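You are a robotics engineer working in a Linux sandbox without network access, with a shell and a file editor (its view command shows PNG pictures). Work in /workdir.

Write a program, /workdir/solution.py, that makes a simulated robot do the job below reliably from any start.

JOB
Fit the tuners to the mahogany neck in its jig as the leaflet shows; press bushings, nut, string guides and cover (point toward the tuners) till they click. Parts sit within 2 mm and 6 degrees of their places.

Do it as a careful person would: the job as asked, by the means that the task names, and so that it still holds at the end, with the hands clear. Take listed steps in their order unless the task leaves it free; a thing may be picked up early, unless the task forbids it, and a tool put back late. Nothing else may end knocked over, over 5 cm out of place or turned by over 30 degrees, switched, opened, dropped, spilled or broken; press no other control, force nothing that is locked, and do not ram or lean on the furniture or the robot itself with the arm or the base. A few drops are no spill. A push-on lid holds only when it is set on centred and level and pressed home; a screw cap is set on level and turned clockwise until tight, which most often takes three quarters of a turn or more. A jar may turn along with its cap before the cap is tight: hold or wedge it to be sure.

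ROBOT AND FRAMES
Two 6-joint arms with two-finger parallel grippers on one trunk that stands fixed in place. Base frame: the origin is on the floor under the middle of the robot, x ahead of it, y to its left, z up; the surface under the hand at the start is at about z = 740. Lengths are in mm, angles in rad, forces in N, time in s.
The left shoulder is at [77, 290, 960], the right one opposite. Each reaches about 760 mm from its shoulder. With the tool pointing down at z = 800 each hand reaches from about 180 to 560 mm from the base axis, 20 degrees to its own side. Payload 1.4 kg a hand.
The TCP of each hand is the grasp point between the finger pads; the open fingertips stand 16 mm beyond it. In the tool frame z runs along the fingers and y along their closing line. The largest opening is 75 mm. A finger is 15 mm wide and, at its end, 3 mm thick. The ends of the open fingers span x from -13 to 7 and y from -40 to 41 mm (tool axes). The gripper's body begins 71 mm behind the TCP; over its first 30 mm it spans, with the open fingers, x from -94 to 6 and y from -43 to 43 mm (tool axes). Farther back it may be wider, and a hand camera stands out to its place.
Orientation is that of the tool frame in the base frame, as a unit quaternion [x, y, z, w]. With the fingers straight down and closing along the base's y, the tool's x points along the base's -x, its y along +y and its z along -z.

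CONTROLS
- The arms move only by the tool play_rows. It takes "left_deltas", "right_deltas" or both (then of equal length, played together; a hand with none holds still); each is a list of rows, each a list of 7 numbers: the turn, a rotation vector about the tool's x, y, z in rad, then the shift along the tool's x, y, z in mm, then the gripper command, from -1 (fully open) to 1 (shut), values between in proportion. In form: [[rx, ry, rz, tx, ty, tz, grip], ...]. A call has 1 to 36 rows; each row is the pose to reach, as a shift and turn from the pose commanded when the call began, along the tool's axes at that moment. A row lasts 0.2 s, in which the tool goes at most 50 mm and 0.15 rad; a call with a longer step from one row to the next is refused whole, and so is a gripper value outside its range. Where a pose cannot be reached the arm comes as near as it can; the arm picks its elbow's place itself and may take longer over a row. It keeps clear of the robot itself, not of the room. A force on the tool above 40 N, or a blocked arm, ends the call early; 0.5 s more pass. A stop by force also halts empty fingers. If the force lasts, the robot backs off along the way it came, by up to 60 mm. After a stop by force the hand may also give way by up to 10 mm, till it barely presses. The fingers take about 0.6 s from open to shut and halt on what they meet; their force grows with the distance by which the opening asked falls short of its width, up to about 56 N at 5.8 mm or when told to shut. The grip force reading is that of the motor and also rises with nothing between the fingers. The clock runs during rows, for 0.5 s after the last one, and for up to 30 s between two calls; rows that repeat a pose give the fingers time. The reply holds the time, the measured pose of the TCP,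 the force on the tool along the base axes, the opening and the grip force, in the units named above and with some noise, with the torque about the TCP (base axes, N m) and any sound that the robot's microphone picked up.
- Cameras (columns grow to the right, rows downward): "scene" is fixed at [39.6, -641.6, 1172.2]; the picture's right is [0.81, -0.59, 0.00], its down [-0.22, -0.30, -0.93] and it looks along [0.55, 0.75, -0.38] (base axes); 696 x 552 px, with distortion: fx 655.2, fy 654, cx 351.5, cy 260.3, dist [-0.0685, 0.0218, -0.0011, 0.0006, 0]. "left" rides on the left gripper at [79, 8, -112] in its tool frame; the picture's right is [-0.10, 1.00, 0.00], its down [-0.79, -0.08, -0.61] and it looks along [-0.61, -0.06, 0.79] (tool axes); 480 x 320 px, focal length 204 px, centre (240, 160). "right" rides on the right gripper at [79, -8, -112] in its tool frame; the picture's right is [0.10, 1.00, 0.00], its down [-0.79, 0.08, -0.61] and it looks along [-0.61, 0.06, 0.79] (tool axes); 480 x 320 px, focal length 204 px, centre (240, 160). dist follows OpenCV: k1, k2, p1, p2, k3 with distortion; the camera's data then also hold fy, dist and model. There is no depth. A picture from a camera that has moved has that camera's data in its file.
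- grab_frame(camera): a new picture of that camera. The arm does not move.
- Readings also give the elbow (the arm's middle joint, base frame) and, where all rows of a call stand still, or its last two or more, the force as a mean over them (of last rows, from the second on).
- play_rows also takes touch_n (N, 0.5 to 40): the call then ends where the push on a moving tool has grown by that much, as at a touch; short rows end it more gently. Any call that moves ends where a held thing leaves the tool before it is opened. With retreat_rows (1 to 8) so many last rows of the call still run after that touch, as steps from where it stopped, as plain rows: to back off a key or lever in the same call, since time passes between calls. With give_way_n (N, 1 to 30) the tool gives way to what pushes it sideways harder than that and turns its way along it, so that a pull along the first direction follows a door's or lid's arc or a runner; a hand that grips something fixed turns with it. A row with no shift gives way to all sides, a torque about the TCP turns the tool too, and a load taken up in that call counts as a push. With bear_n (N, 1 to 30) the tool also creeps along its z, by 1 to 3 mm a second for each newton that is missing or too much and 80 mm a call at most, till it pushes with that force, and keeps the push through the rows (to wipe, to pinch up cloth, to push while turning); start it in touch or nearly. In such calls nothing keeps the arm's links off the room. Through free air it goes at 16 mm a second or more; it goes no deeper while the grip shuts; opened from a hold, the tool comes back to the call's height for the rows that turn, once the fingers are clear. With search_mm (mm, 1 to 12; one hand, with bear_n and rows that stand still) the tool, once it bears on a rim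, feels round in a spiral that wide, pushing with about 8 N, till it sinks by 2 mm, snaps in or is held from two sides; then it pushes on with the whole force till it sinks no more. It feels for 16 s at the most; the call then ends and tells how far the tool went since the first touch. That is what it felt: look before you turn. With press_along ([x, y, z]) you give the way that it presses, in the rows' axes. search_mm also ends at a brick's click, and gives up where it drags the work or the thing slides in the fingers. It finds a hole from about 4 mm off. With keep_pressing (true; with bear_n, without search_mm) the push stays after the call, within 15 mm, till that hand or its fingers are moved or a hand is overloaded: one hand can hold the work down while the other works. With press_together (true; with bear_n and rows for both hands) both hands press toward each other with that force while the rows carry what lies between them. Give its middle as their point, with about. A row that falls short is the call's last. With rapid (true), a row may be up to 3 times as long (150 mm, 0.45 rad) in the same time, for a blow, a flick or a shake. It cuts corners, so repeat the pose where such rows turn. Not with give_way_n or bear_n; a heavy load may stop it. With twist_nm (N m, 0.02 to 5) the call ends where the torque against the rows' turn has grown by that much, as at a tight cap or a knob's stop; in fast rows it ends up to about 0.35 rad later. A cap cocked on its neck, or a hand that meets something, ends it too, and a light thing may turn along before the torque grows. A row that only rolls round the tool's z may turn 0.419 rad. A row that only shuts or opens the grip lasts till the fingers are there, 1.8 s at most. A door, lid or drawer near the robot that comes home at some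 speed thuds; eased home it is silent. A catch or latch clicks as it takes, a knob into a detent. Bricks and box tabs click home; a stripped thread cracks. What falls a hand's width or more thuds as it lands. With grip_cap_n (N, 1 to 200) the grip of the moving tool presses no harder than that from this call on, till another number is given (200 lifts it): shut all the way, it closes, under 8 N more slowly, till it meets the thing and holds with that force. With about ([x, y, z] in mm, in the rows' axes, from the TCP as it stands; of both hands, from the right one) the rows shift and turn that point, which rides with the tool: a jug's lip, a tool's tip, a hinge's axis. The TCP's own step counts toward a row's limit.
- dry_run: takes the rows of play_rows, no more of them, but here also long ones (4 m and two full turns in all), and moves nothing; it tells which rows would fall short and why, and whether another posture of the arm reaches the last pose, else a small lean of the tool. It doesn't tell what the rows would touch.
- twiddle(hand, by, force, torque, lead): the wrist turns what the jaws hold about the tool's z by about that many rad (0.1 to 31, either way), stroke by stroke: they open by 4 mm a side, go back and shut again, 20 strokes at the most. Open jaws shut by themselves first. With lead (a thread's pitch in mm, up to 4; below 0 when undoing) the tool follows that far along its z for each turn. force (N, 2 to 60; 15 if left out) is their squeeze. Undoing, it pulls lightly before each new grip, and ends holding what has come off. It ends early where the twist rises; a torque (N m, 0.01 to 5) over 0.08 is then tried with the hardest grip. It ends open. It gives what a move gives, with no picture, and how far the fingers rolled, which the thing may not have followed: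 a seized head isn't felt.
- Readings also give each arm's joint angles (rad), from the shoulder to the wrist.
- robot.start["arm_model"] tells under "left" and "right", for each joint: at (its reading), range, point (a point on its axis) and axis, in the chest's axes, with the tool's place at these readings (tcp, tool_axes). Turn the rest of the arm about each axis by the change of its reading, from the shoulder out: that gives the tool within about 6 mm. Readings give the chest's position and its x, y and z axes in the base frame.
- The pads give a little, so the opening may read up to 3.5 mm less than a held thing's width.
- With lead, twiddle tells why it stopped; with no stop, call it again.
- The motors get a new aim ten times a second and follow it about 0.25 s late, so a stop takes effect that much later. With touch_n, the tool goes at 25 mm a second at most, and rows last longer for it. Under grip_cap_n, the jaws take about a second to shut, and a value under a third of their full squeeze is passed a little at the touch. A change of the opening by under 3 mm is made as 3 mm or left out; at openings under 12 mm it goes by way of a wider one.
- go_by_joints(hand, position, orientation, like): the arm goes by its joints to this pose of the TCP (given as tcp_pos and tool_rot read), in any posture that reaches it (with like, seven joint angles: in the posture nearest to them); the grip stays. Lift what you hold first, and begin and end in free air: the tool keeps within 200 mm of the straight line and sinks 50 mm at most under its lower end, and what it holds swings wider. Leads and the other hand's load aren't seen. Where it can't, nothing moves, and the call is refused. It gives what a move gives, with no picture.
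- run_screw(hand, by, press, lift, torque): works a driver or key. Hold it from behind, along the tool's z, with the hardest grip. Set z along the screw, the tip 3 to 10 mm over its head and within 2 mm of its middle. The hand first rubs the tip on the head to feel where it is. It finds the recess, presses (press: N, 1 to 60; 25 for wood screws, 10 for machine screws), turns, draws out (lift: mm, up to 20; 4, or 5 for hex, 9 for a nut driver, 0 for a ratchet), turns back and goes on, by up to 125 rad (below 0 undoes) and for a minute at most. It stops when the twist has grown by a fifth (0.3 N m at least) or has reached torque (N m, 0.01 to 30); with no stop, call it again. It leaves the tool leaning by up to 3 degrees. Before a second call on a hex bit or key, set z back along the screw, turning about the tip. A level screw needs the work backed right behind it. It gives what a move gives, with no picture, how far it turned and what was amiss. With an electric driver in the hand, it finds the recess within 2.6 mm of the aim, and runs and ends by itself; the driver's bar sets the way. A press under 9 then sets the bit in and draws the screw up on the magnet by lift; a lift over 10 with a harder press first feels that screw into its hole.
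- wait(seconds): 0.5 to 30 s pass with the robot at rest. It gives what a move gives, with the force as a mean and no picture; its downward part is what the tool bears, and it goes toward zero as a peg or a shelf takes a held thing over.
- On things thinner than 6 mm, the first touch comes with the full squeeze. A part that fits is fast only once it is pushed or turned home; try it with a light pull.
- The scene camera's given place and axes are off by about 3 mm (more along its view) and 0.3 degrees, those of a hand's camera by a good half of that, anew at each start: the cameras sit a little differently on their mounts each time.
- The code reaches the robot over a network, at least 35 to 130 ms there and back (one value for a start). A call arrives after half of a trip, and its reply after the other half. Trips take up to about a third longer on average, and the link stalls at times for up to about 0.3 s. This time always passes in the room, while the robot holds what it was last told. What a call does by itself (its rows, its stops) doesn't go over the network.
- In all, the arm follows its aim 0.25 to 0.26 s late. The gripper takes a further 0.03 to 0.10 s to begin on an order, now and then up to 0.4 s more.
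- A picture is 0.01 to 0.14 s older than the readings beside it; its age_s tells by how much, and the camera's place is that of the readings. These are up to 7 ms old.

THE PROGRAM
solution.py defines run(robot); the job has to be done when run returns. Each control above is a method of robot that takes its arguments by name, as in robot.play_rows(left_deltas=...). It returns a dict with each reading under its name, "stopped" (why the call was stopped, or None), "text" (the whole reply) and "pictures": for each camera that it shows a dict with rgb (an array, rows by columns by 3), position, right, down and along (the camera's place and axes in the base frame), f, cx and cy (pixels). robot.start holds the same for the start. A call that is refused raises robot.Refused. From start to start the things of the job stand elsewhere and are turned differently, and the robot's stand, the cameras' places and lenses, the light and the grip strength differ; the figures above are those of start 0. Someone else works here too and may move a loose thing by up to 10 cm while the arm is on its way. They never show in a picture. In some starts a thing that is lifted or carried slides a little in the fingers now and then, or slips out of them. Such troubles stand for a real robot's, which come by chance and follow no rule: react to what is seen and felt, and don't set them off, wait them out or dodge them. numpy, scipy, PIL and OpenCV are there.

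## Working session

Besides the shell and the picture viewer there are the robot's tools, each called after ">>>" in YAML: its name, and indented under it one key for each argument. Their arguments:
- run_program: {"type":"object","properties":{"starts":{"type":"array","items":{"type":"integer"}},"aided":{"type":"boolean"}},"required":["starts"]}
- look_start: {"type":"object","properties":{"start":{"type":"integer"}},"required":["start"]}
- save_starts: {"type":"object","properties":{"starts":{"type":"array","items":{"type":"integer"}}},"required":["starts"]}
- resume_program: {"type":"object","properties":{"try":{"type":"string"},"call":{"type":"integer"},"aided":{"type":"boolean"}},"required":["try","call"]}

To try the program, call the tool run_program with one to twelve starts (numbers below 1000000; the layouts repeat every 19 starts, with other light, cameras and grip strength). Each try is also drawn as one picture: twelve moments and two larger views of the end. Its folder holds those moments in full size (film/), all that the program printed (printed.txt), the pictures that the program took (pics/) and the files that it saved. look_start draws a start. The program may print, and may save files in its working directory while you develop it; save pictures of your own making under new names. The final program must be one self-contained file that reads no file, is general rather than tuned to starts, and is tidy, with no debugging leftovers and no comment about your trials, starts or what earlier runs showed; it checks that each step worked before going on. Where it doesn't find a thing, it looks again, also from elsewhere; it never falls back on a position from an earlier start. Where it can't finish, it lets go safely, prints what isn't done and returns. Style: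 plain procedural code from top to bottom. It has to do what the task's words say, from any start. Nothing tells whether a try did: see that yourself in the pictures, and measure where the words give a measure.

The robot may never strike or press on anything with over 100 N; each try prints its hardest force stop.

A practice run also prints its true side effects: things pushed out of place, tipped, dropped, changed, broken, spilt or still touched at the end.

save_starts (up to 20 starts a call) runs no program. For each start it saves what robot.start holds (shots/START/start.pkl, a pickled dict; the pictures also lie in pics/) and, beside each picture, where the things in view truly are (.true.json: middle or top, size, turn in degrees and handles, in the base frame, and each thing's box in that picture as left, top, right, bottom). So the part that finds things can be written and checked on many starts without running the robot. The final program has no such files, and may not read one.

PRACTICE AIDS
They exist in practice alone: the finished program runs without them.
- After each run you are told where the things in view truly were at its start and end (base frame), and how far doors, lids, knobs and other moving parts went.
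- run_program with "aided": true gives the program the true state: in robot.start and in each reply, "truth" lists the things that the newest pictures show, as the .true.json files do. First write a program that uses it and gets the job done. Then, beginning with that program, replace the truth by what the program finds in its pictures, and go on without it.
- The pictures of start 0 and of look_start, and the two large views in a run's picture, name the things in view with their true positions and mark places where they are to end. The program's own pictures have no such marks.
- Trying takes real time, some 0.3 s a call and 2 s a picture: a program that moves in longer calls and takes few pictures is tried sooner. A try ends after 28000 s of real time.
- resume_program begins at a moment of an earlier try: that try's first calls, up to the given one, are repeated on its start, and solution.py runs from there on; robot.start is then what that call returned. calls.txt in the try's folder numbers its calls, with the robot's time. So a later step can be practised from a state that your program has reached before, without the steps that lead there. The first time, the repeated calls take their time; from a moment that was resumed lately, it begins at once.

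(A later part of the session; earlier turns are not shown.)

View /workdir/v/a.png

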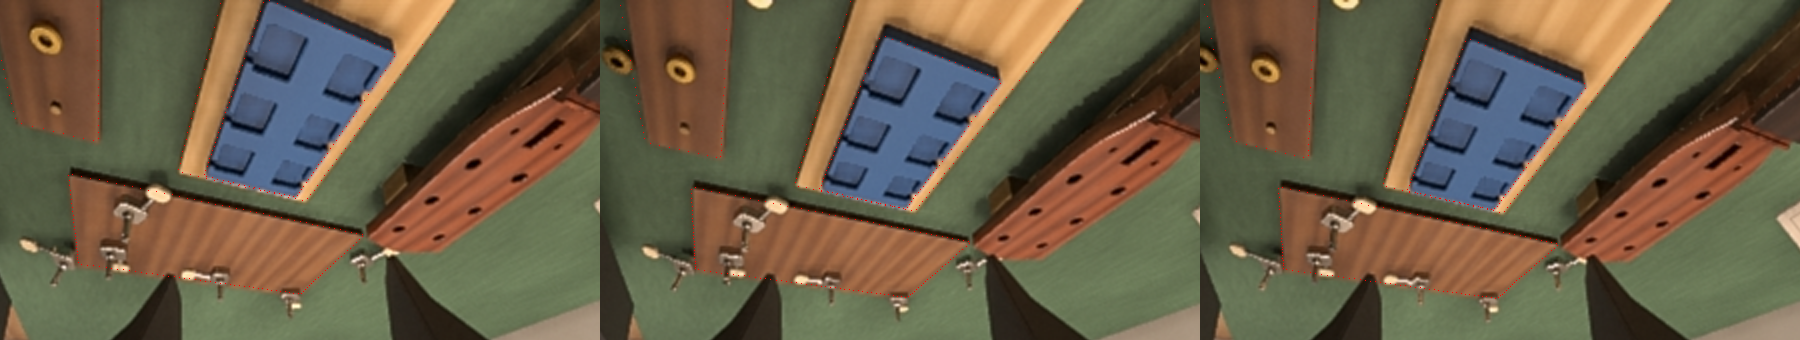

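```bash
cd /workdir && wc -l src/*.py && cat src/b_views.py
```

```text
   231 src/a_base.py
   135 src/b_views.py
   203 src/c_bench.py
   478 src/d_parts.py
   340 src/e_motion.py
   157 src/f_survey.py
   309 src/g_plan.py
   459 src/h_handle.py
    47 src/i_job.py
   182 src/j_neck.py
   131 src/k_fit.py
   117 src/z_run.py
  2789 total


# ---------------------------------------------------------------- pictures

FOCAL, CENTRE, PICTURE = 204.0, np.array([239.5, 159.5]), (320, 480)

# One finger in the tool frame, with y counted from its inner face: the outline that the camera
# sees, and its cross sections as (z, least x, greatest x, thickness).
FINGER_OUTLINE = np.array([[5.95, 18.35, -37.6], [5.83, 7.42, -11.29], [5.59, 2.69, 16.1], [5.82, 0, 15.15],
                           [-4.89, 0, 15.77], [-18.24, 0, 0.51], [-32.94, 0, -23.04]])
FINGER_SECTIONS = np.array([[16, -5, 6, 2.8], [0, -17, 6, 5.5], [-11, -28, 6, 7.4], [-30, -50, 6, 15],
                            [-45, -80, 6, 21], [-60, -94, 6, 24], [-72, -94, 6, 24]])
GRIPPER_BODY = np.array([[135, 222], [200, 216], [280, 216], [345, 222], [385, 240], [385, 320], [95, 320], [95, 240]])
SHELF = np.array([166.0, 460, 842])  # the front left corner of a shelf on the trunk, in the base frame


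def project(camera, points):
    """Pixel positions and depths of points."""
    local = (points - camera[:3, 3]) @ camera[:3, :3]
    return local[..., :2] * (FOCAL / np.maximum(local[..., 2:], 1)) + CENTRE, local[..., 2]


def rays(camera, pixels):
    local = np.concatenate([(pixels - CENTRE) / FOCAL, np.ones_like(pixels[..., :1])], -1)
    return unit(local @ camera[:3, :3].T)


def on_level(camera, pixels, height):
    """Where the rays through these pixels meet a level plane."""
    direction = rays(camera, np.asarray(pixels, float))
    return camera[:3, 3] + direction * ((height - camera[2, 3]) / np.minimum(direction[..., 2:], -1e-3))


def sample(image, pixels, how=cv2.INTER_LINEAR):
    flat = pixels.reshape(-1, 2).astype(np.float32)
    grid = np.zeros((len(flat) // 2048 + 1, min(len(flat) + 1, 2048), 2), np.float32)
    grid.reshape(-1, 2)[:len(flat)] = flat
    values = cv2.remap(image, grid, None, how, borderMode=cv2.BORDER_REPLICATE)
    return values.reshape((-1,) + image.shape[2:])[:len(flat)].reshape(pixels.shape[:-1] + image.shape[2:])


def edge_geometry(camera, points, tangents):
    """Pixels of edge points, the edge's normals there, and the pixels per mm across the edge."""
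    pixels, depth = project(camera, points)
    offset = (pixels - CENTRE) / FOCAL
    local = tangents @ camera[:3, :3]
    along = unit(local[..., :2] - offset * local[..., 2:])
    normals = np.stack([-along[..., 1], along[..., 0]], -1)
    gain = np.concatenate([normals, -np.sum(normals * offset, -1, keepdims=True)], -1) @ camera[:3, :3].T
    return pixels, normals, gain * (FOCAL / np.maximum(depth, 1))[..., None], depth


def best_peaks(strength, merit, steps):
    """For each row, the place of the peak in strength that has most merit, and that merit."""
    peak = np.zeros(strength.shape, bool)
    peak[:, 1:-1] = (strength[:, 1:-1] >= strength[:, :-2]) & (strength[:, 1:-1] > strength[:, 2:])
    merit = np.where(peak, merit, 0)
    rows, index = np.arange(len(merit)), np.clip(merit.argmax(1), 1, len(steps) - 2)
    before, top, after = (strength[rows, index + k] for k in (-1, 0, 1))
    between = np.clip((before - after) / np.minimum(before - 2 * top + after, -1e-6), -1, 1)
    return steps[index] + between * (steps[1] - steps[0]) / 2, merit[rows, index]


def fill(image, pixels, value):
    if len(pixels):
        hull = cv2.convexHull(np.round(np.clip(pixels, -3e4, 3e4) * 16).astype(np.int32))
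        cv2.fillConvexPoly(image, hull, value, shift=4)


def silhouette(camera, points):
    """Pixels of a convex set of points, cut off where it passes behind the camera."""
    depth = project(camera, points)[1] - 15
    front, back = np.nonzero((depth[:, None] > 0) & (depth[None] <= 0))
    cuts = points[front] + (points[back] - points[front]) * (depth[front] / (depth[front] - depth[back]))[:, None]
    return project(camera, np.vstack([points[depth > 0], cuts]))[0]


def robot_mask(hand, camera):
    """Where the picture shows the gripper or the shelf on the robot's trunk."""
    arm, mask = S.arm[hand], np.zeros(PICTURE, np.uint8)
    fill(mask, silhouette(camera, SHELF * [(1, 1, 1), (1, -1, 1), (-1, -1, 1), (-1, 1, 1)] - S.origin), 1)
    corners = np.array([[[x, y, z] for x in (low, high) for y in (0, thick)] for z, low, high, thick in FINGER_SECTIONS])
    for side in (1, -1):
        pixels = project(inverse(arm.tool_in_camera), (corners + Y * arm.width / 2) * [1, side, 1])[0]
        for k in range(len(pixels) - 1):
            fill(mask, pixels[k:k + 2].reshape(-1, 2), 1)
    cv2.fillPoly(mask, [GRIPPER_BODY], 1)
    mask = cv2.dilate(mask, cv2.getStructuringElement(cv2.MORPH_ELLIPSE, (5, 5)))
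    mask[[0, -1]] = mask[:, [0, -1]] = 1
    return mask


def snap(hand):
    """A picture from a hand's camera, with colours as log ratios against the green mat."""
    arm, picture = S.arm[hand], call("grab_frame", camera=hand)["pictures"][hand]
    given = pose(turn(turn_of(np.c_[picture["right"], picture["down"], picture["along"]])), picture["position"])
    arm.pictures += 1
    arm.mount = twisted(arm.mount, twist_between(arm.mount, inverse(arm.reading) @ given) / arm.pictures)
    arm.reading = given @ inverse(arm.mount)
    rgb = picture["rgb"].astype(np.float32)
    logs = np.log(rgb + 2)
    tone = np.dstack([logs[..., 0] - logs[..., 1], logs[..., 2] - logs[..., 1], logs[..., 1]])
    green = (tone[..., 0] < -0.17) & (tone[..., 1] < 0.0) & (rgb[..., 1] > 35)
    if green.sum() > 2500 or arm.mat is None:
        arm.mat = np.median(tone[green] if green.any() else tone.reshape(-1, 3), 0)
    camera = true_camera(hand, arm.reading, arm.angles, arm.slack)
    return Record(hand=hand, rgb=rgb, tone=tone - arm.mat, mat=arm.mat, mask=robot_mask(hand, camera), camera=camera,
                  matches=0, neck_matches=0)


def fit_fingers(hand, shots):
    """Finds the tool's pose in the camera's frame from the fingers' outline at several openings."""
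    arm, steps = S.arm[hand], np.arange(-8, 8.1, 0.5)
    points, tangents = np.concatenate([
        [np.linspace(start, end, count + 2)[1:-1], np.tile(unit(end - start), (count, 1))]
        for start, end, count in zip(FINGER_OUTLINE, FINGER_OUTLINE[1:], (8, 8, 1, 3, 7, 5))], 1)
    prior, twist = np.diag(1 / np.array([0.002] * 3 + [1.6] * 3) ** 2), np.zeros(6)
    for reach in (6, 4, 2.5, 1.5, 1.5):
        camera, normal, pull, count = twisted(arm.mount, twist), prior.copy(), -prior @ twist, 0
        for view, width in shots:
            for side in (1, -1):
                edge = (points + Y * width / 2) * [1, side, 1]
                pixels, normals, gain, _ = edge_geometry(camera, edge, tangents * [side, 1, side])
                profile = sample(view.rgb.mean(2), pixels[:, None] + normals[:, None] * steps[:, None], cv2.INTER_CUBIC)
                rise = np.roll(profile, -1, 1) - np.roll(profile, 1, 1)
                error, merit = best_peaks(rise, rise * (abs(steps) < reach), steps)
                weight = (merit > 10) / (max(reach / 5, 0.25) ** 2 + error**2)
                slopes = -np.c_[np.cross(edge - camera[:3, 3], gain), gain]
                normal += slopes.T * weight @ slopes
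                pull += slopes.T @ (weight * error)
                count += np.sum((merit > 10) & (abs(error) < 0.5))
        twist += np.linalg.solve(normal, pull)
    if count < 25 * len(shots):
        raise Setback(f"the {hand} fingers don't stand out in the picture")
    arm.tool_in_camera = inverse(twisted(arm.mount, twist))
```

```bash
cd /workdir && cat src/a_base.py src/c_bench.py
```

```text
"""Fits tuners, neck, bushings, nut, cover and string guides as the leaflet shows.

Lengths are in mm and angles in rad. Poses are 4 x 4 matrices in the bench frame: the origin lies
on the floor under the middle of the blue nest, y runs along the jig toward the heel, z is up.
"""
import cv2
import numpy as np
from scipy.spatial.transform import Rotation


class Record:
    """A bundle of named values."""

    def __init__(self, **values):
        vars(self).update(values)


S = Record()  # all that the program knows about the robot and the bench
HANDS = ("left", "right")
SIDE = {"left": 1.0, "right": -1.0}
X, Y, Z = np.eye(3)
DEG = np.pi / 180


class Setback(Exception):
    """A step did not work out and has to be tried afresh."""


class Defeat(Exception):
    """A step did not work out however often it was tried."""


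# ---------------------------------------------------------------- geometry

def turn(vector):
    return Rotation.from_rotvec(vector).as_matrix()


def turn_of(matrix):
    return Rotation.from_matrix(matrix[..., :3, :3]).as_rotvec()


def pose(rotation=np.eye(3), position=(0, 0, 0)):
    rotation, position = np.asarray(rotation, float), np.asarray(position, float)
    result = np.zeros(np.broadcast_shapes(rotation.shape[:-2], position.shape[:-1]) + (4, 4))
    result[..., :3, :3], result[..., :3, 3], result[..., 3, 3] = rotation, position, 1
    return result


def inverse(frame):
    return np.linalg.inv(frame)


def apply(frame, points):
    return points @ np.swapaxes(frame[..., :3, :3], -1, -2) + frame[..., None, :3, 3]


def shifted(frame, shift):
    return pose(frame[..., :3, :3], frame[..., :3, 3] + shift)


def twisted(frame, twist, centre=None):
    """The frame turned by twist[:3] about the centre and shifted by twist[3:]."""
    centre = frame[:3, 3] if centre is None else centre
    rotation = turn(twist[:3])
    return pose(rotation @ frame[:3, :3], rotation @ (frame[:3, 3] - centre) + centre + twist[3:])


def twist_between(start, end):
    return np.r_[turn_of(end[:3, :3] @ start[:3, :3].T), end[:3, 3] - start[:3, 3]]


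def length(vectors):
    return np.sqrt(np.sum(np.square(vectors), axis=-1))


def unit(vectors):
    return vectors / (length(vectors)[..., None] + 1e-12)


def pointing_down(yaw=0.0, pitch=0.0, roll=0.0):
    """Tool orientation; a positive pitch swings the fingers away from the hand's camera."""
    return turn(Z * yaw) @ turn(-Y * pitch) @ turn(X * roll) @ np.diag([-1.0, 1, -1])


# ---------------------------------------------------------------- arm model

JOINTS = [0, 1, 3, 4, 5, 6]
LOWER = np.array([-2.583, -1.536, 0.035, -1.536, 0.035, -2.059])
UPPER = np.array([3.019, 2.059, 3.054, 1.536, 3.107, 2.059])
WRIST = np.array([-43.0, 0, -167])
UPPER_ARM, FOREARM, WRIST_LINK, ELBOW_BEND = 264.0, 252.2, 73.5, 0.2402


def joint_angles(hand, tool):
    """Inverse kinematics for tool poses in the base frame; NaN where out of reach."""
    side, rotation = SIDE[hand], tool[..., :3, :3]
    wrist = tool[..., :3, 3] + rotation @ WRIST - [60, 300 * side, 960]
    azimuth = np.arctan2(wrist[..., 1], wrist[..., 0])
    out = np.stack([np.cos(azimuth), np.sin(azimuth), 0 * azimuth], -1)
    across = np.stack([-out[..., 1], out[..., 0], 0 * azimuth], -1)
    fingers = rotation[..., 2]
    dip = np.arctan2(np.sum(fingers * out, -1), fingers[..., 2]) % (2 * np.pi)
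    swing = np.pi / 2 + side * np.arcsin(np.clip(np.sum(fingers * across, -1), -1, 1))
    axis = -np.cos(dip)[..., None] * out + np.sin(dip)[..., None] * Z
    roll = np.arctan2(np.sum(axis * rotation[..., 1], -1), -np.sum(axis * rotation[..., 0], -1))
    radius = np.hypot(wrist[..., 0], wrist[..., 1]) - 20 - WRIST_LINK * np.sin(dip)
    height = wrist[..., 2] - WRIST_LINK * np.cos(dip)
    cosine = (radius**2 + height**2 - UPPER_ARM**2 - FOREARM**2) / (2 * UPPER_ARM * FOREARM)
    bend = np.arccos(np.where(abs(cosine) < 1, cosine, np.nan))
    lift = np.arctan2(radius, height) - np.arctan2(FOREARM * np.sin(bend), UPPER_ARM + FOREARM * np.cos(bend))
    elbow = bend + ELBOW_BEND
    return np.stack([-side * azimuth, lift, elbow, dip - lift - elbow, swing, -side * roll], -1)


def joint_axes(hand, angles):
    """The axis of each joint, a point on each axis, and the tool's pose, in the base frame."""
    model, frame = S.arm[hand].model, np.eye(4)
    axes, points = unit(np.array(model["axis"])[JOINTS]), np.array(model["point"])[JOINTS] + 960 * Z
    for k, rotation in enumerate(turn(axes * (angles - np.array(model["at"])[JOINTS])[:, None])):
        step = pose(rotation, points[k] - rotation @ points[k])
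        axes[k], points[k] = frame[:3, :3] @ axes[k], frame[:3, :3] @ points[k] + frame[:3, 3]
        frame = frame @ step
    rest = pose(turn(turn_of(np.transpose(model["tool_axes"]))), model["tcp"] + 960 * Z)
    return axes, points, frame @ rest


# The readings differ from the truth by joint offsets, sag, backlash, the camera's mount, the arm's
# foot and a remainder that changes with posture. A Kalman filter holds these for both arms, along
# with the errors in the poses of the bodies whose edges serve as landmarks.
REMAINDER = np.array([0.002] * 3 + [0.45] * 3)
ARM_MEAN = np.r_[np.zeros(6), [0.0007, 0.001, 0.009, 0.017], [-0.0026] + [-0.0007] * 5, np.zeros(6),
                 [0, -0.012, 0, 0, 0, 0], np.zeros(6)]
ARM_SPREAD = np.r_[[0.012] * 3 + [0.04] * 3, [0.001, 0.001, 0.006, 0.01], [0.001] * 6,
                   [0.004] * 3 + [2.0] * 3, [0.008] * 3 + [6.0] * 3, REMAINDER]
ARM_STATE = {"left": slice(0, 34), "right": slice(34, 68)}
BODY_STATE = {"strip": slice(68, 74), "board": slice(74, 80), "neck": slice(80, 86), "jig": slice(86, 92)}
FEET = np.array([[25, 26], [59, 60]])  # where the state holds each arm's shift along x and y
STATE_SIZE = 92


def error_modes(hand, reading, angles, slack):
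    """How each of the arm's errors turns and shifts the tool, as twists about the read TCP."""
    axes, points, _ = joint_axes(hand, angles)
    rotation, centre = reading[:3, :3], reading[:3, 3]
    joints = np.c_[axes, np.cross(axes, centre - points)].T
    wrist = centre + rotation @ WRIST
    places = np.array([(points[1] + points[2]) / 2, (points[2] + points[3]) / 2, (points[3] + wrist) / 2,
                       wrist + 20 * rotation[:, 2], centre + rotation @ [-35, 0, -90]])
    weights = -9.81e-3 * np.outer([1.2, 1.0, 0.45, 0.4, 0.7], Z)
    torques = [np.cross(places[k - 1:] - points[k], weights[k - 1:]).sum(0) @ axes[k] for k in range(1, 5)]
    foot = np.eye(6)
    foot[3:, :3] = np.cross(np.eye(3), centre - points[0]).T
    return np.c_[joints, joints[:, 1:5] * torques, joints * slack, np.kron(np.eye(2), rotation), foot, np.eye(6)]


def true_camera(hand, reading, angles, slack):
    """Where the hand's camera is in the bench frame when the arm reads like this."""
    twist = error_modes(hand, reading, angles, slack) @ S.state[ARM_STATE[hand]]
    return shifted(twisted(reading @ S.arm[hand].mount, twist, reading[:3, 3]), -S.origin)


def tool_pose(hand):
    arm = S.arm[hand]
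    return true_camera(hand, arm.reading, arm.angles, arm.slack) @ arm.tool_in_camera


def reading_for(hand, tool):
    """What the arm has to read for its tool to be truly at this pose."""
    arm, reading = S.arm[hand], shifted(tool, S.origin)
    for _ in range(3):
        angles = joint_angles(hand, reading)
        angles = np.where(np.isnan(angles), arm.angles, angles)
        slack = np.clip(arm.slack + (angles - arm.angles) / 0.003, -1, 1)
        reading = reading @ inverse(true_camera(hand, reading, angles, slack) @ arm.tool_in_camera) @ tool
    return reading


def loosen(hand, amount):
    """Forgets this share of the remainder in the arm's error."""
    part = slice(ARM_STATE[hand].stop - 6, ARM_STATE[hand].stop)
    keep = np.sqrt(max(1 - amount, 0))
    S.state[part] *= keep
    S.spread[part] *= keep
    S.spread[:, part] *= keep
    S.spread[part, part] += np.diag(amount * REMAINDER**2)


def call(control, **arguments):
    """Uses one of the robot's controls, and counts the parts that are heard to click in and to pop out."""
    reply = getattr(S.robot, control)(**arguments)
    heard = " ".join(line for line in reply["text"].splitlines() if "heard" in line)
    S.clicks += ("snap" in heard or "click" in heard) - ("pop" in heard)
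    return reply


def take_readings(reply):
    for hand, arm in S.arm.items():
        angles = np.array(reply[hand + "_joint angles"])[JOINTS]
        change = angles - arm.angles
        arm.slack = np.clip(arm.slack + np.where(abs(change) > 0.0015, change, 0) / 0.003, -1, 1)
        if abs(change).max() > 0.0015:
            loosen(hand, 1 - 0.93 * np.exp(-length(change) / 0.3))
        arm.angles = angles
        arm.reading = pose(Rotation.from_quat(reply[hand + "_tool_rot"]).as_matrix(), reply[hand + "_tcp_pos"])
        arm.width = reply[hand + "_grip_width"]
        arm.force = np.array(reply[hand + "_ft_force"])


def forget():
    """Starts the filter afresh."""
    S.state, S.body = np.r_[ARM_MEAN, ARM_MEAN, np.zeros(24)], {}
    S.spread = np.diag(np.r_[ARM_SPREAD, ARM_SPREAD, np.ones(24)] ** 2)


def begin(robot):
    S.robot, S.arm, S.active, S.origin = robot, {}, None, np.array([440.0, -70, 0])
    S.done, S.clicks, S.missed_at, S.searches, S.setbacks = 0, 0, None, 0, 0
    S.shapes, S.neck_known = part_shapes(), False
    S.grips = part_grips()
    forget()
    for hand in HANDS:
        side = SIDE[hand]
        along, right = np.array([-0.609, -0.061 * side, 0.791]), np.array([-0.0998 * side, 0.995, 0])
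        mount = pose(turn(turn_of(np.c_[right, np.cross(along, right), along])), [79, 8 * side, -112])
        S.arm[hand] = Record(model=robot.start["arm_model"][hand], mount=mount, tool_in_camera=inverse(mount),
                             angles=np.array(robot.start[hand + "_joint angles"])[JOINTS], slack=np.zeros(6),
                             load=0.0, grip=-1.0, held=None, mat=None, pictures=0, refused=[])
    take_readings(robot.start)
    for hand in HANDS:
        relax(hand)


# ---------------------------------------------------------------- the bench and its landmarks

TABLE, TABLE_FRONT = 740.0, -210.0
# Slabs as (body, centre x, centre y, half width, half length, top).
SLABS = {"jig": ("jig", 0, 239.2, 52, 316.3, 754), "nest": ("jig", 0, 0, 35.8, 62.1, 765),
         "cork": ("jig", 0, 518, 36, 26, 770), "strip": ("strip", 0, 0, 24, 260, 749),
         "board": ("board", 0, 0, 130, 75, 749)}
# Surfaces whose edges are landmarks: the colour channel that falls across the edge, the least and
# greatest tone (red, blue, brightness) just inside it, and whether only its far edges will do.
SURFACES = {"jig": (1, 0, 0, 0.25, -9, -0.1, 9, -0.03, 9, 0), "nest": (-1, 0, 1, -9, 0.35, -9, 9, 9, 9, 0),
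            "cork": (1, 0, 0, 0.45, -9, -0.4, 9, 9, 9, 0), "strip": (1, 0, 0, 0.36, -9, -0.8, 9, 9, 0.45, 0),
            "board": (1, 0, 0, 0.36, -9, -0.8, 9, 9, 0.45, 0), "mahogany": (1, 0, 0, 0.6, -9, -1.1, 9, 9, 0.3, 0),
            "fret": (1, 0, 0, 0.15, -0.2, -0.3, 0.7, 0.4, 9, 0), "rosewood": (0, -1, 0, 0.2, -0.05, -1.7, 0.9, 0.6, -0.3, 1)}

# The neck's frame has its origin under the headstock, midway between the middle post holes.
HEAD_TOP, FINGERBOARD_TOP, NECK_BALANCE, NECK_END = 14.0, 26.0, 255.0, 545.2
POSTS = [(x, y) for y in (-40, 0, 40) for x in (21, -21)]
GUIDE_HOLES = [(19, 70.2), (-19, 70.2)]
CAVITY = (4.0, 63, 85)  # half width, from, to
NUT_EDGE = 105.9
HEAD_SIDE = [(0, -72.2), (38.7, -61), (37.2, -20), (36.7, 20), (36.5, 50), (35, 62), (32.5, 73), (28.7, 83), (24, 93)]


def outline_marks(body, surface, corners, spacing, closed=True):
    """Landmarks along a level outline that has the surface on its left, seen from above."""
    corners, rows = np.array(corners, float), []
    for start, end in zip(corners, np.roll(corners, -1, 0) if closed else corners[1:]):
        count = max(round(length(end - start) / spacing), 1)
        for share in (np.arange(count) + 0.5) / count:
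            rows.append(np.r_[start + share * (end - start), unit(end - start), SURFACES[surface],
                              list(BODY_STATE).index(body)])
    return np.array(rows)


def rectangle(x, y, wide, long, height):
    return [[x + i * wide, y + j * long, height] for i, j in ((-1, -1), (1, -1), (1, 1), (-1, 1))]


def circle(x, y, radius, height, count):
    angles, reach = np.arange(count) * 2 * np.pi / count, radius / np.cos(np.pi / count)
    return np.c_[x + reach * np.cos(angles), y + reach * np.sin(angles), np.full(count, height)]


def bench_marks():
    return np.vstack([outline_marks(body, name, rectangle(*slab), 4 if name == "nest" else 6)
                      for name, (body, *slab) in SLABS.items()])


def neck_half_width(y):
    return 21.5 + (y - NUT_EDGE) * 6 / (NECK_END - NUT_EDGE)


def neck_marks():
    side = [(x, y, HEAD_TOP) for x, y in HEAD_SIDE]
    holes = [circle(x, y, 4.8, HEAD_TOP, 12) for x, y in POSTS] + [circle(x, y, 2.25, HEAD_TOP, 8) for x, y in GUIDE_HOLES]
    holes.append(rectangle(0, (CAVITY[1] + CAVITY[2]) / 2, CAVITY[0], (CAVITY[2] - CAVITY[1]) / 2, HEAD_TOP))
    frets = NUT_EDGE + 610 * (1 - 2 ** (-np.arange(22) / 12))
    marks = [outline_marks("neck", "mahogany", [(-x, y, z) for x, y, z in side[:0:-1]] + side, 5, False)]
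    marks += [outline_marks("neck", "mahogany", hole[::-1], 3) for hole in holes]
    marks += [outline_marks("neck", "fret", [(-15 * k, y - 1.3 * k, FINGERBOARD_TOP + 0.6), (15 * k, y - 1.3 * k, FINGERBOARD_TOP + 0.6)], 8, False)
              for y in frets[1:] for k in (1, -1)]
    marks += [outline_marks("neck", "fret", circle(0, frets[n - 1:n + 1].mean(), 3.5, FINGERBOARD_TOP, 8), 9) for n in (3, 5, 7, 9, 15, 17, 19)]
    marks.append(outline_marks("neck", "rosewood", [(k * neck_half_width(y), y, FINGERBOARD_TOP) for k, y in (
        (1, NUT_EDGE), (1, NECK_END), (-1, NECK_END), (-1, NUT_EDGE))], 7, False))
    return np.vstack(marks)


def expect_body(name, frame, spread, pivot=(0, 0, 0)):
    """Starts over with a body that is thought to lie about here."""
    part = BODY_STATE[name]
    S.body[name], S.state[part], S.spread[part], S.spread[:, part] = frame, 0, 0, 0
    disturb(name, spread, pivot)


def disturb(name, spread, pivot=(0, 0, 0), riders=()):
    """Allows that a body, with those that ride on it, may have been turned about a point of it, and shifted, by so much."""
    modes, centre = np.zeros((STATE_SIZE, 6)), (S.body[name] @ np.r_[pivot, 1])[:3]
    for each in (name, *riders):
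        modes[BODY_STATE[each]] = np.eye(6)
        modes[BODY_STATE[each]][3:, :3] = np.cross(centre - S.body[each][:3, 3], np.eye(3)).T
    S.spread += modes * np.square(spread) @ modes.T


def match_marks(view, camera, points, tangents, marks, reach):
    """Seeks each landmark across its edge; gives its error in pixels and whether it was found."""
    pixels, normals, _, _ = edge_geometry(camera, points, tangents)
    steps = np.arange(-np.ceil(reach.max()) - 3, np.ceil(reach.max()) + 3.1, 0.5)
    line = pixels[:, None] + normals[:, None] * steps[:, None]
    channel = np.sum(sample(view.rgb, line) * marks[:, None, 6:9], -1)
    tone = np.roll(sample(view.tone, line), 3, 1)
    fall = np.roll(channel, 2, 1) - np.roll(channel, -2, 1)
    good = np.all((tone > marks[:, None, 9:12]) & (tone < marks[:, None, 12:15]), -1) & (fall > 10)
    inner, outer = np.roll(channel, 3, 1), np.roll(channel, -4, 1)
    good &= (inner - outer > 0.2 * np.maximum(abs(inner), abs(outer))) & (abs(steps) <= reach[:, None])
    good &= sample(view.mask, line, cv2.INTER_NEAREST) == 0
    error, merit = best_peaks(fall, good * fall * np.exp(-(steps / reach[:, None]) ** 2), steps)
    return error, merit > 0


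def locate(view, widest):
    """Corrects the camera's pose and the filter by the landmarks in a picture.

    The landmarks that are surest come first; as they pin the pose down, the others come in reach.
    """
    arm, names = S.arm[view.hand], list(BODY_STATE)
    modes = np.zeros((30, STATE_SIZE))
    modes[:6, ARM_STATE[view.hand]] = error_modes(view.hand, arm.reading, arm.angles, arm.slack)
    modes[6:, 68:] = np.eye(24)
    prior = inverse(modes @ S.spread @ modes.T + 1e-12 * np.eye(30))
    start = true_camera(view.hand, arm.reading, arm.angles, arm.slack)
    hub = (start @ inverse(arm.mount))[:3, 3]
    twists, normal, marks = np.zeros(30), prior, S.marks
    owner = marks[:, 16].astype(int)
    for stage in range(8):
        camera = twisted(start, twists[:6], hub)
        frames = np.array([twisted(S.body[name], twists[6 + 6 * k:12 + 6 * k]) for k, name in enumerate(names)])[owner]
        points = np.einsum("nij,nj->ni", frames[:, :3, :3], marks[:, :3]) + frames[:, :3, 3]
        tangents = np.einsum("nij,nj->ni", frames[:, :3, :3], marks[:, 3:6])
        pixels, _, gain, depth = edge_geometry(camera, points, tangents)
        slopes = np.zeros((len(marks), 30))
        slopes[:, :6] = -np.c_[np.cross(points - hub, gain), gain]
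        for k in range(4):
            slopes[:, 6 + 6 * k:12 + 6 * k] = np.c_[np.cross(points - frames[:, :3, 3], gain), gain] * (owner == k)[:, None]
        doubt = np.sqrt(np.sum(slopes @ inverse(normal) * slopes, 1))
        seen = (depth > 30) & (depth < 480) & np.all((pixels > 3) & (pixels < (476, 316)), 1) & (doubt < widest)
        outward = np.cross(tangents, Z)
        seen &= (np.sum(gain * outward, 1) > 0.25) & (sample(view.mask, pixels, cv2.INTER_NEAREST) == 0)
        seen &= (marks[:, 15] == 0) | (np.sum(outward * (points - camera[:3, 3]), 1) > 0)
        if seen.sum() < 8:
            return view
        reach = np.maximum(3 * doubt[seen], max(5 - stage / 2, 2))
        error, found = match_marks(view, camera, points[seen], tangents[seen], marks[seen], reach)
        slopes, error, scale = slopes[seen][found], error[found], np.maximum(reach[found] / 6, 0.3)
        step = np.zeros(30)
        for _ in range(4):
            weight = (0.02 if stage < 4 else 0.15) / (scale**2 + (error - slopes @ step) ** 2)
            normal = prior + slopes.T * weight @ slopes
            step = np.linalg.solve(normal, slopes.T @ (weight * error) - prior @ twists)
        twists += step
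        if stage >= 4 and reach.max() < 4 and abs(slopes @ step).max(initial=0) < 0.3:
            break
    matched = owner[seen][found][abs(error - slopes @ step) < 0.7]
    view.matches, view.neck_matches = len(matched), np.sum(matched == names.index("neck"))
    if view.matches < 25:
        return view
    spreading = S.spread @ modes.T @ prior
    S.state += spreading @ twists
    S.spread -= spreading @ (inverse(prior) - inverse(normal)) @ spreading.T
    S.spread = (S.spread + S.spread.T) / 2
    for name in names:
        S.body[name], S.state[BODY_STATE[name]] = twisted(S.body[name], S.state[BODY_STATE[name]]), 0
    view.camera = true_camera(view.hand, arm.reading, arm.angles, arm.slack)
    return view


def look(hand, widest=9.0):
    """Takes a picture and places it by the landmarks whose doubt is less than so many pixels."""
    return locate(snap(hand), widest)


def nest_in(view):
    """The middle of the blue nest in the bench frame as this view has it, or None."""
    blue = ((view.tone[..., 1] > 0.35) & (view.tone[..., 2] > -1.1) & (view.tone[..., 0] < 0.05)).astype(np.uint8)
    count, labels, stats, _ = cv2.connectedComponentsWithStats(cv2.morphologyEx(blue, cv2.MORPH_OPEN, np.ones((3, 3))))
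    if count < 2 or stats[1:, 4].max() < 150:
        return None
    points = on_level(view.camera, np.argwhere(labels == 1 + stats[1:, 4].argmax())[:, ::-1], 762)
    return np.percentile(points, [2, 98], axis=0).mean(0) * [1, 1, 0]


def anchor(view):
    """Ties this arm's errors to the nest, which the view has to show whole."""
    arm, middle = S.arm[view.hand], nest_in(view)
    if middle is None:
        raise Setback("the nest isn't in view")
    modes = np.zeros((6, STATE_SIZE))
    modes[:, ARM_STATE[view.hand]] = error_modes(view.hand, arm.reading, arm.angles, arm.slack)
    lever = middle + 762 * Z - (view.camera @ inverse(arm.mount))[:3, 3]
    sight = middle + 762 * Z - view.camera[:3, 3]
    slopes = (np.eye(3) - np.outer(sight / sight[2], Z))[:2] @ np.c_[np.cross(np.eye(3), lever).T, np.eye(3)] @ modes
    gain = S.spread @ slopes.T @ inverse(slopes @ S.spread @ slopes.T + 9 * np.eye(2))
    S.state -= gain @ middle[:2]
    S.spread -= gain @ slopes @ S.spread
    return locate(view, 9.0)


def centre_origin():
    """Moves the bench's place in the base frame by what the errors of both arms' feet have in common."""
    common = S.state[FEET].mean(0)
    S.origin, S.state[FEET] = S.origin - np.r_[common, 0], S.state[FEET] - common


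def expect_bench():
    """What is known of the bench before the first look: its layout, but not quite its place."""
    S.marks = bench_marks()
    expect_body("strip", pose(position=(-129.5, 187.5, 0)), [1e-5, 1e-5, 0.02, 7, 7, 0.01])
    expect_body("board", pose(position=(0, -187, 0)), [1e-5, 1e-5, 0.05, 8, 8, 0.01])
    expect_body("neck", pose(position=(132, 0, 0)), [1e-5] * 6)
    expect_body("jig", np.eye(4), [1e-5] * 6)
    for both in FEET.T:
        S.spread[np.ix_(both, both)] += 20.0**2
```

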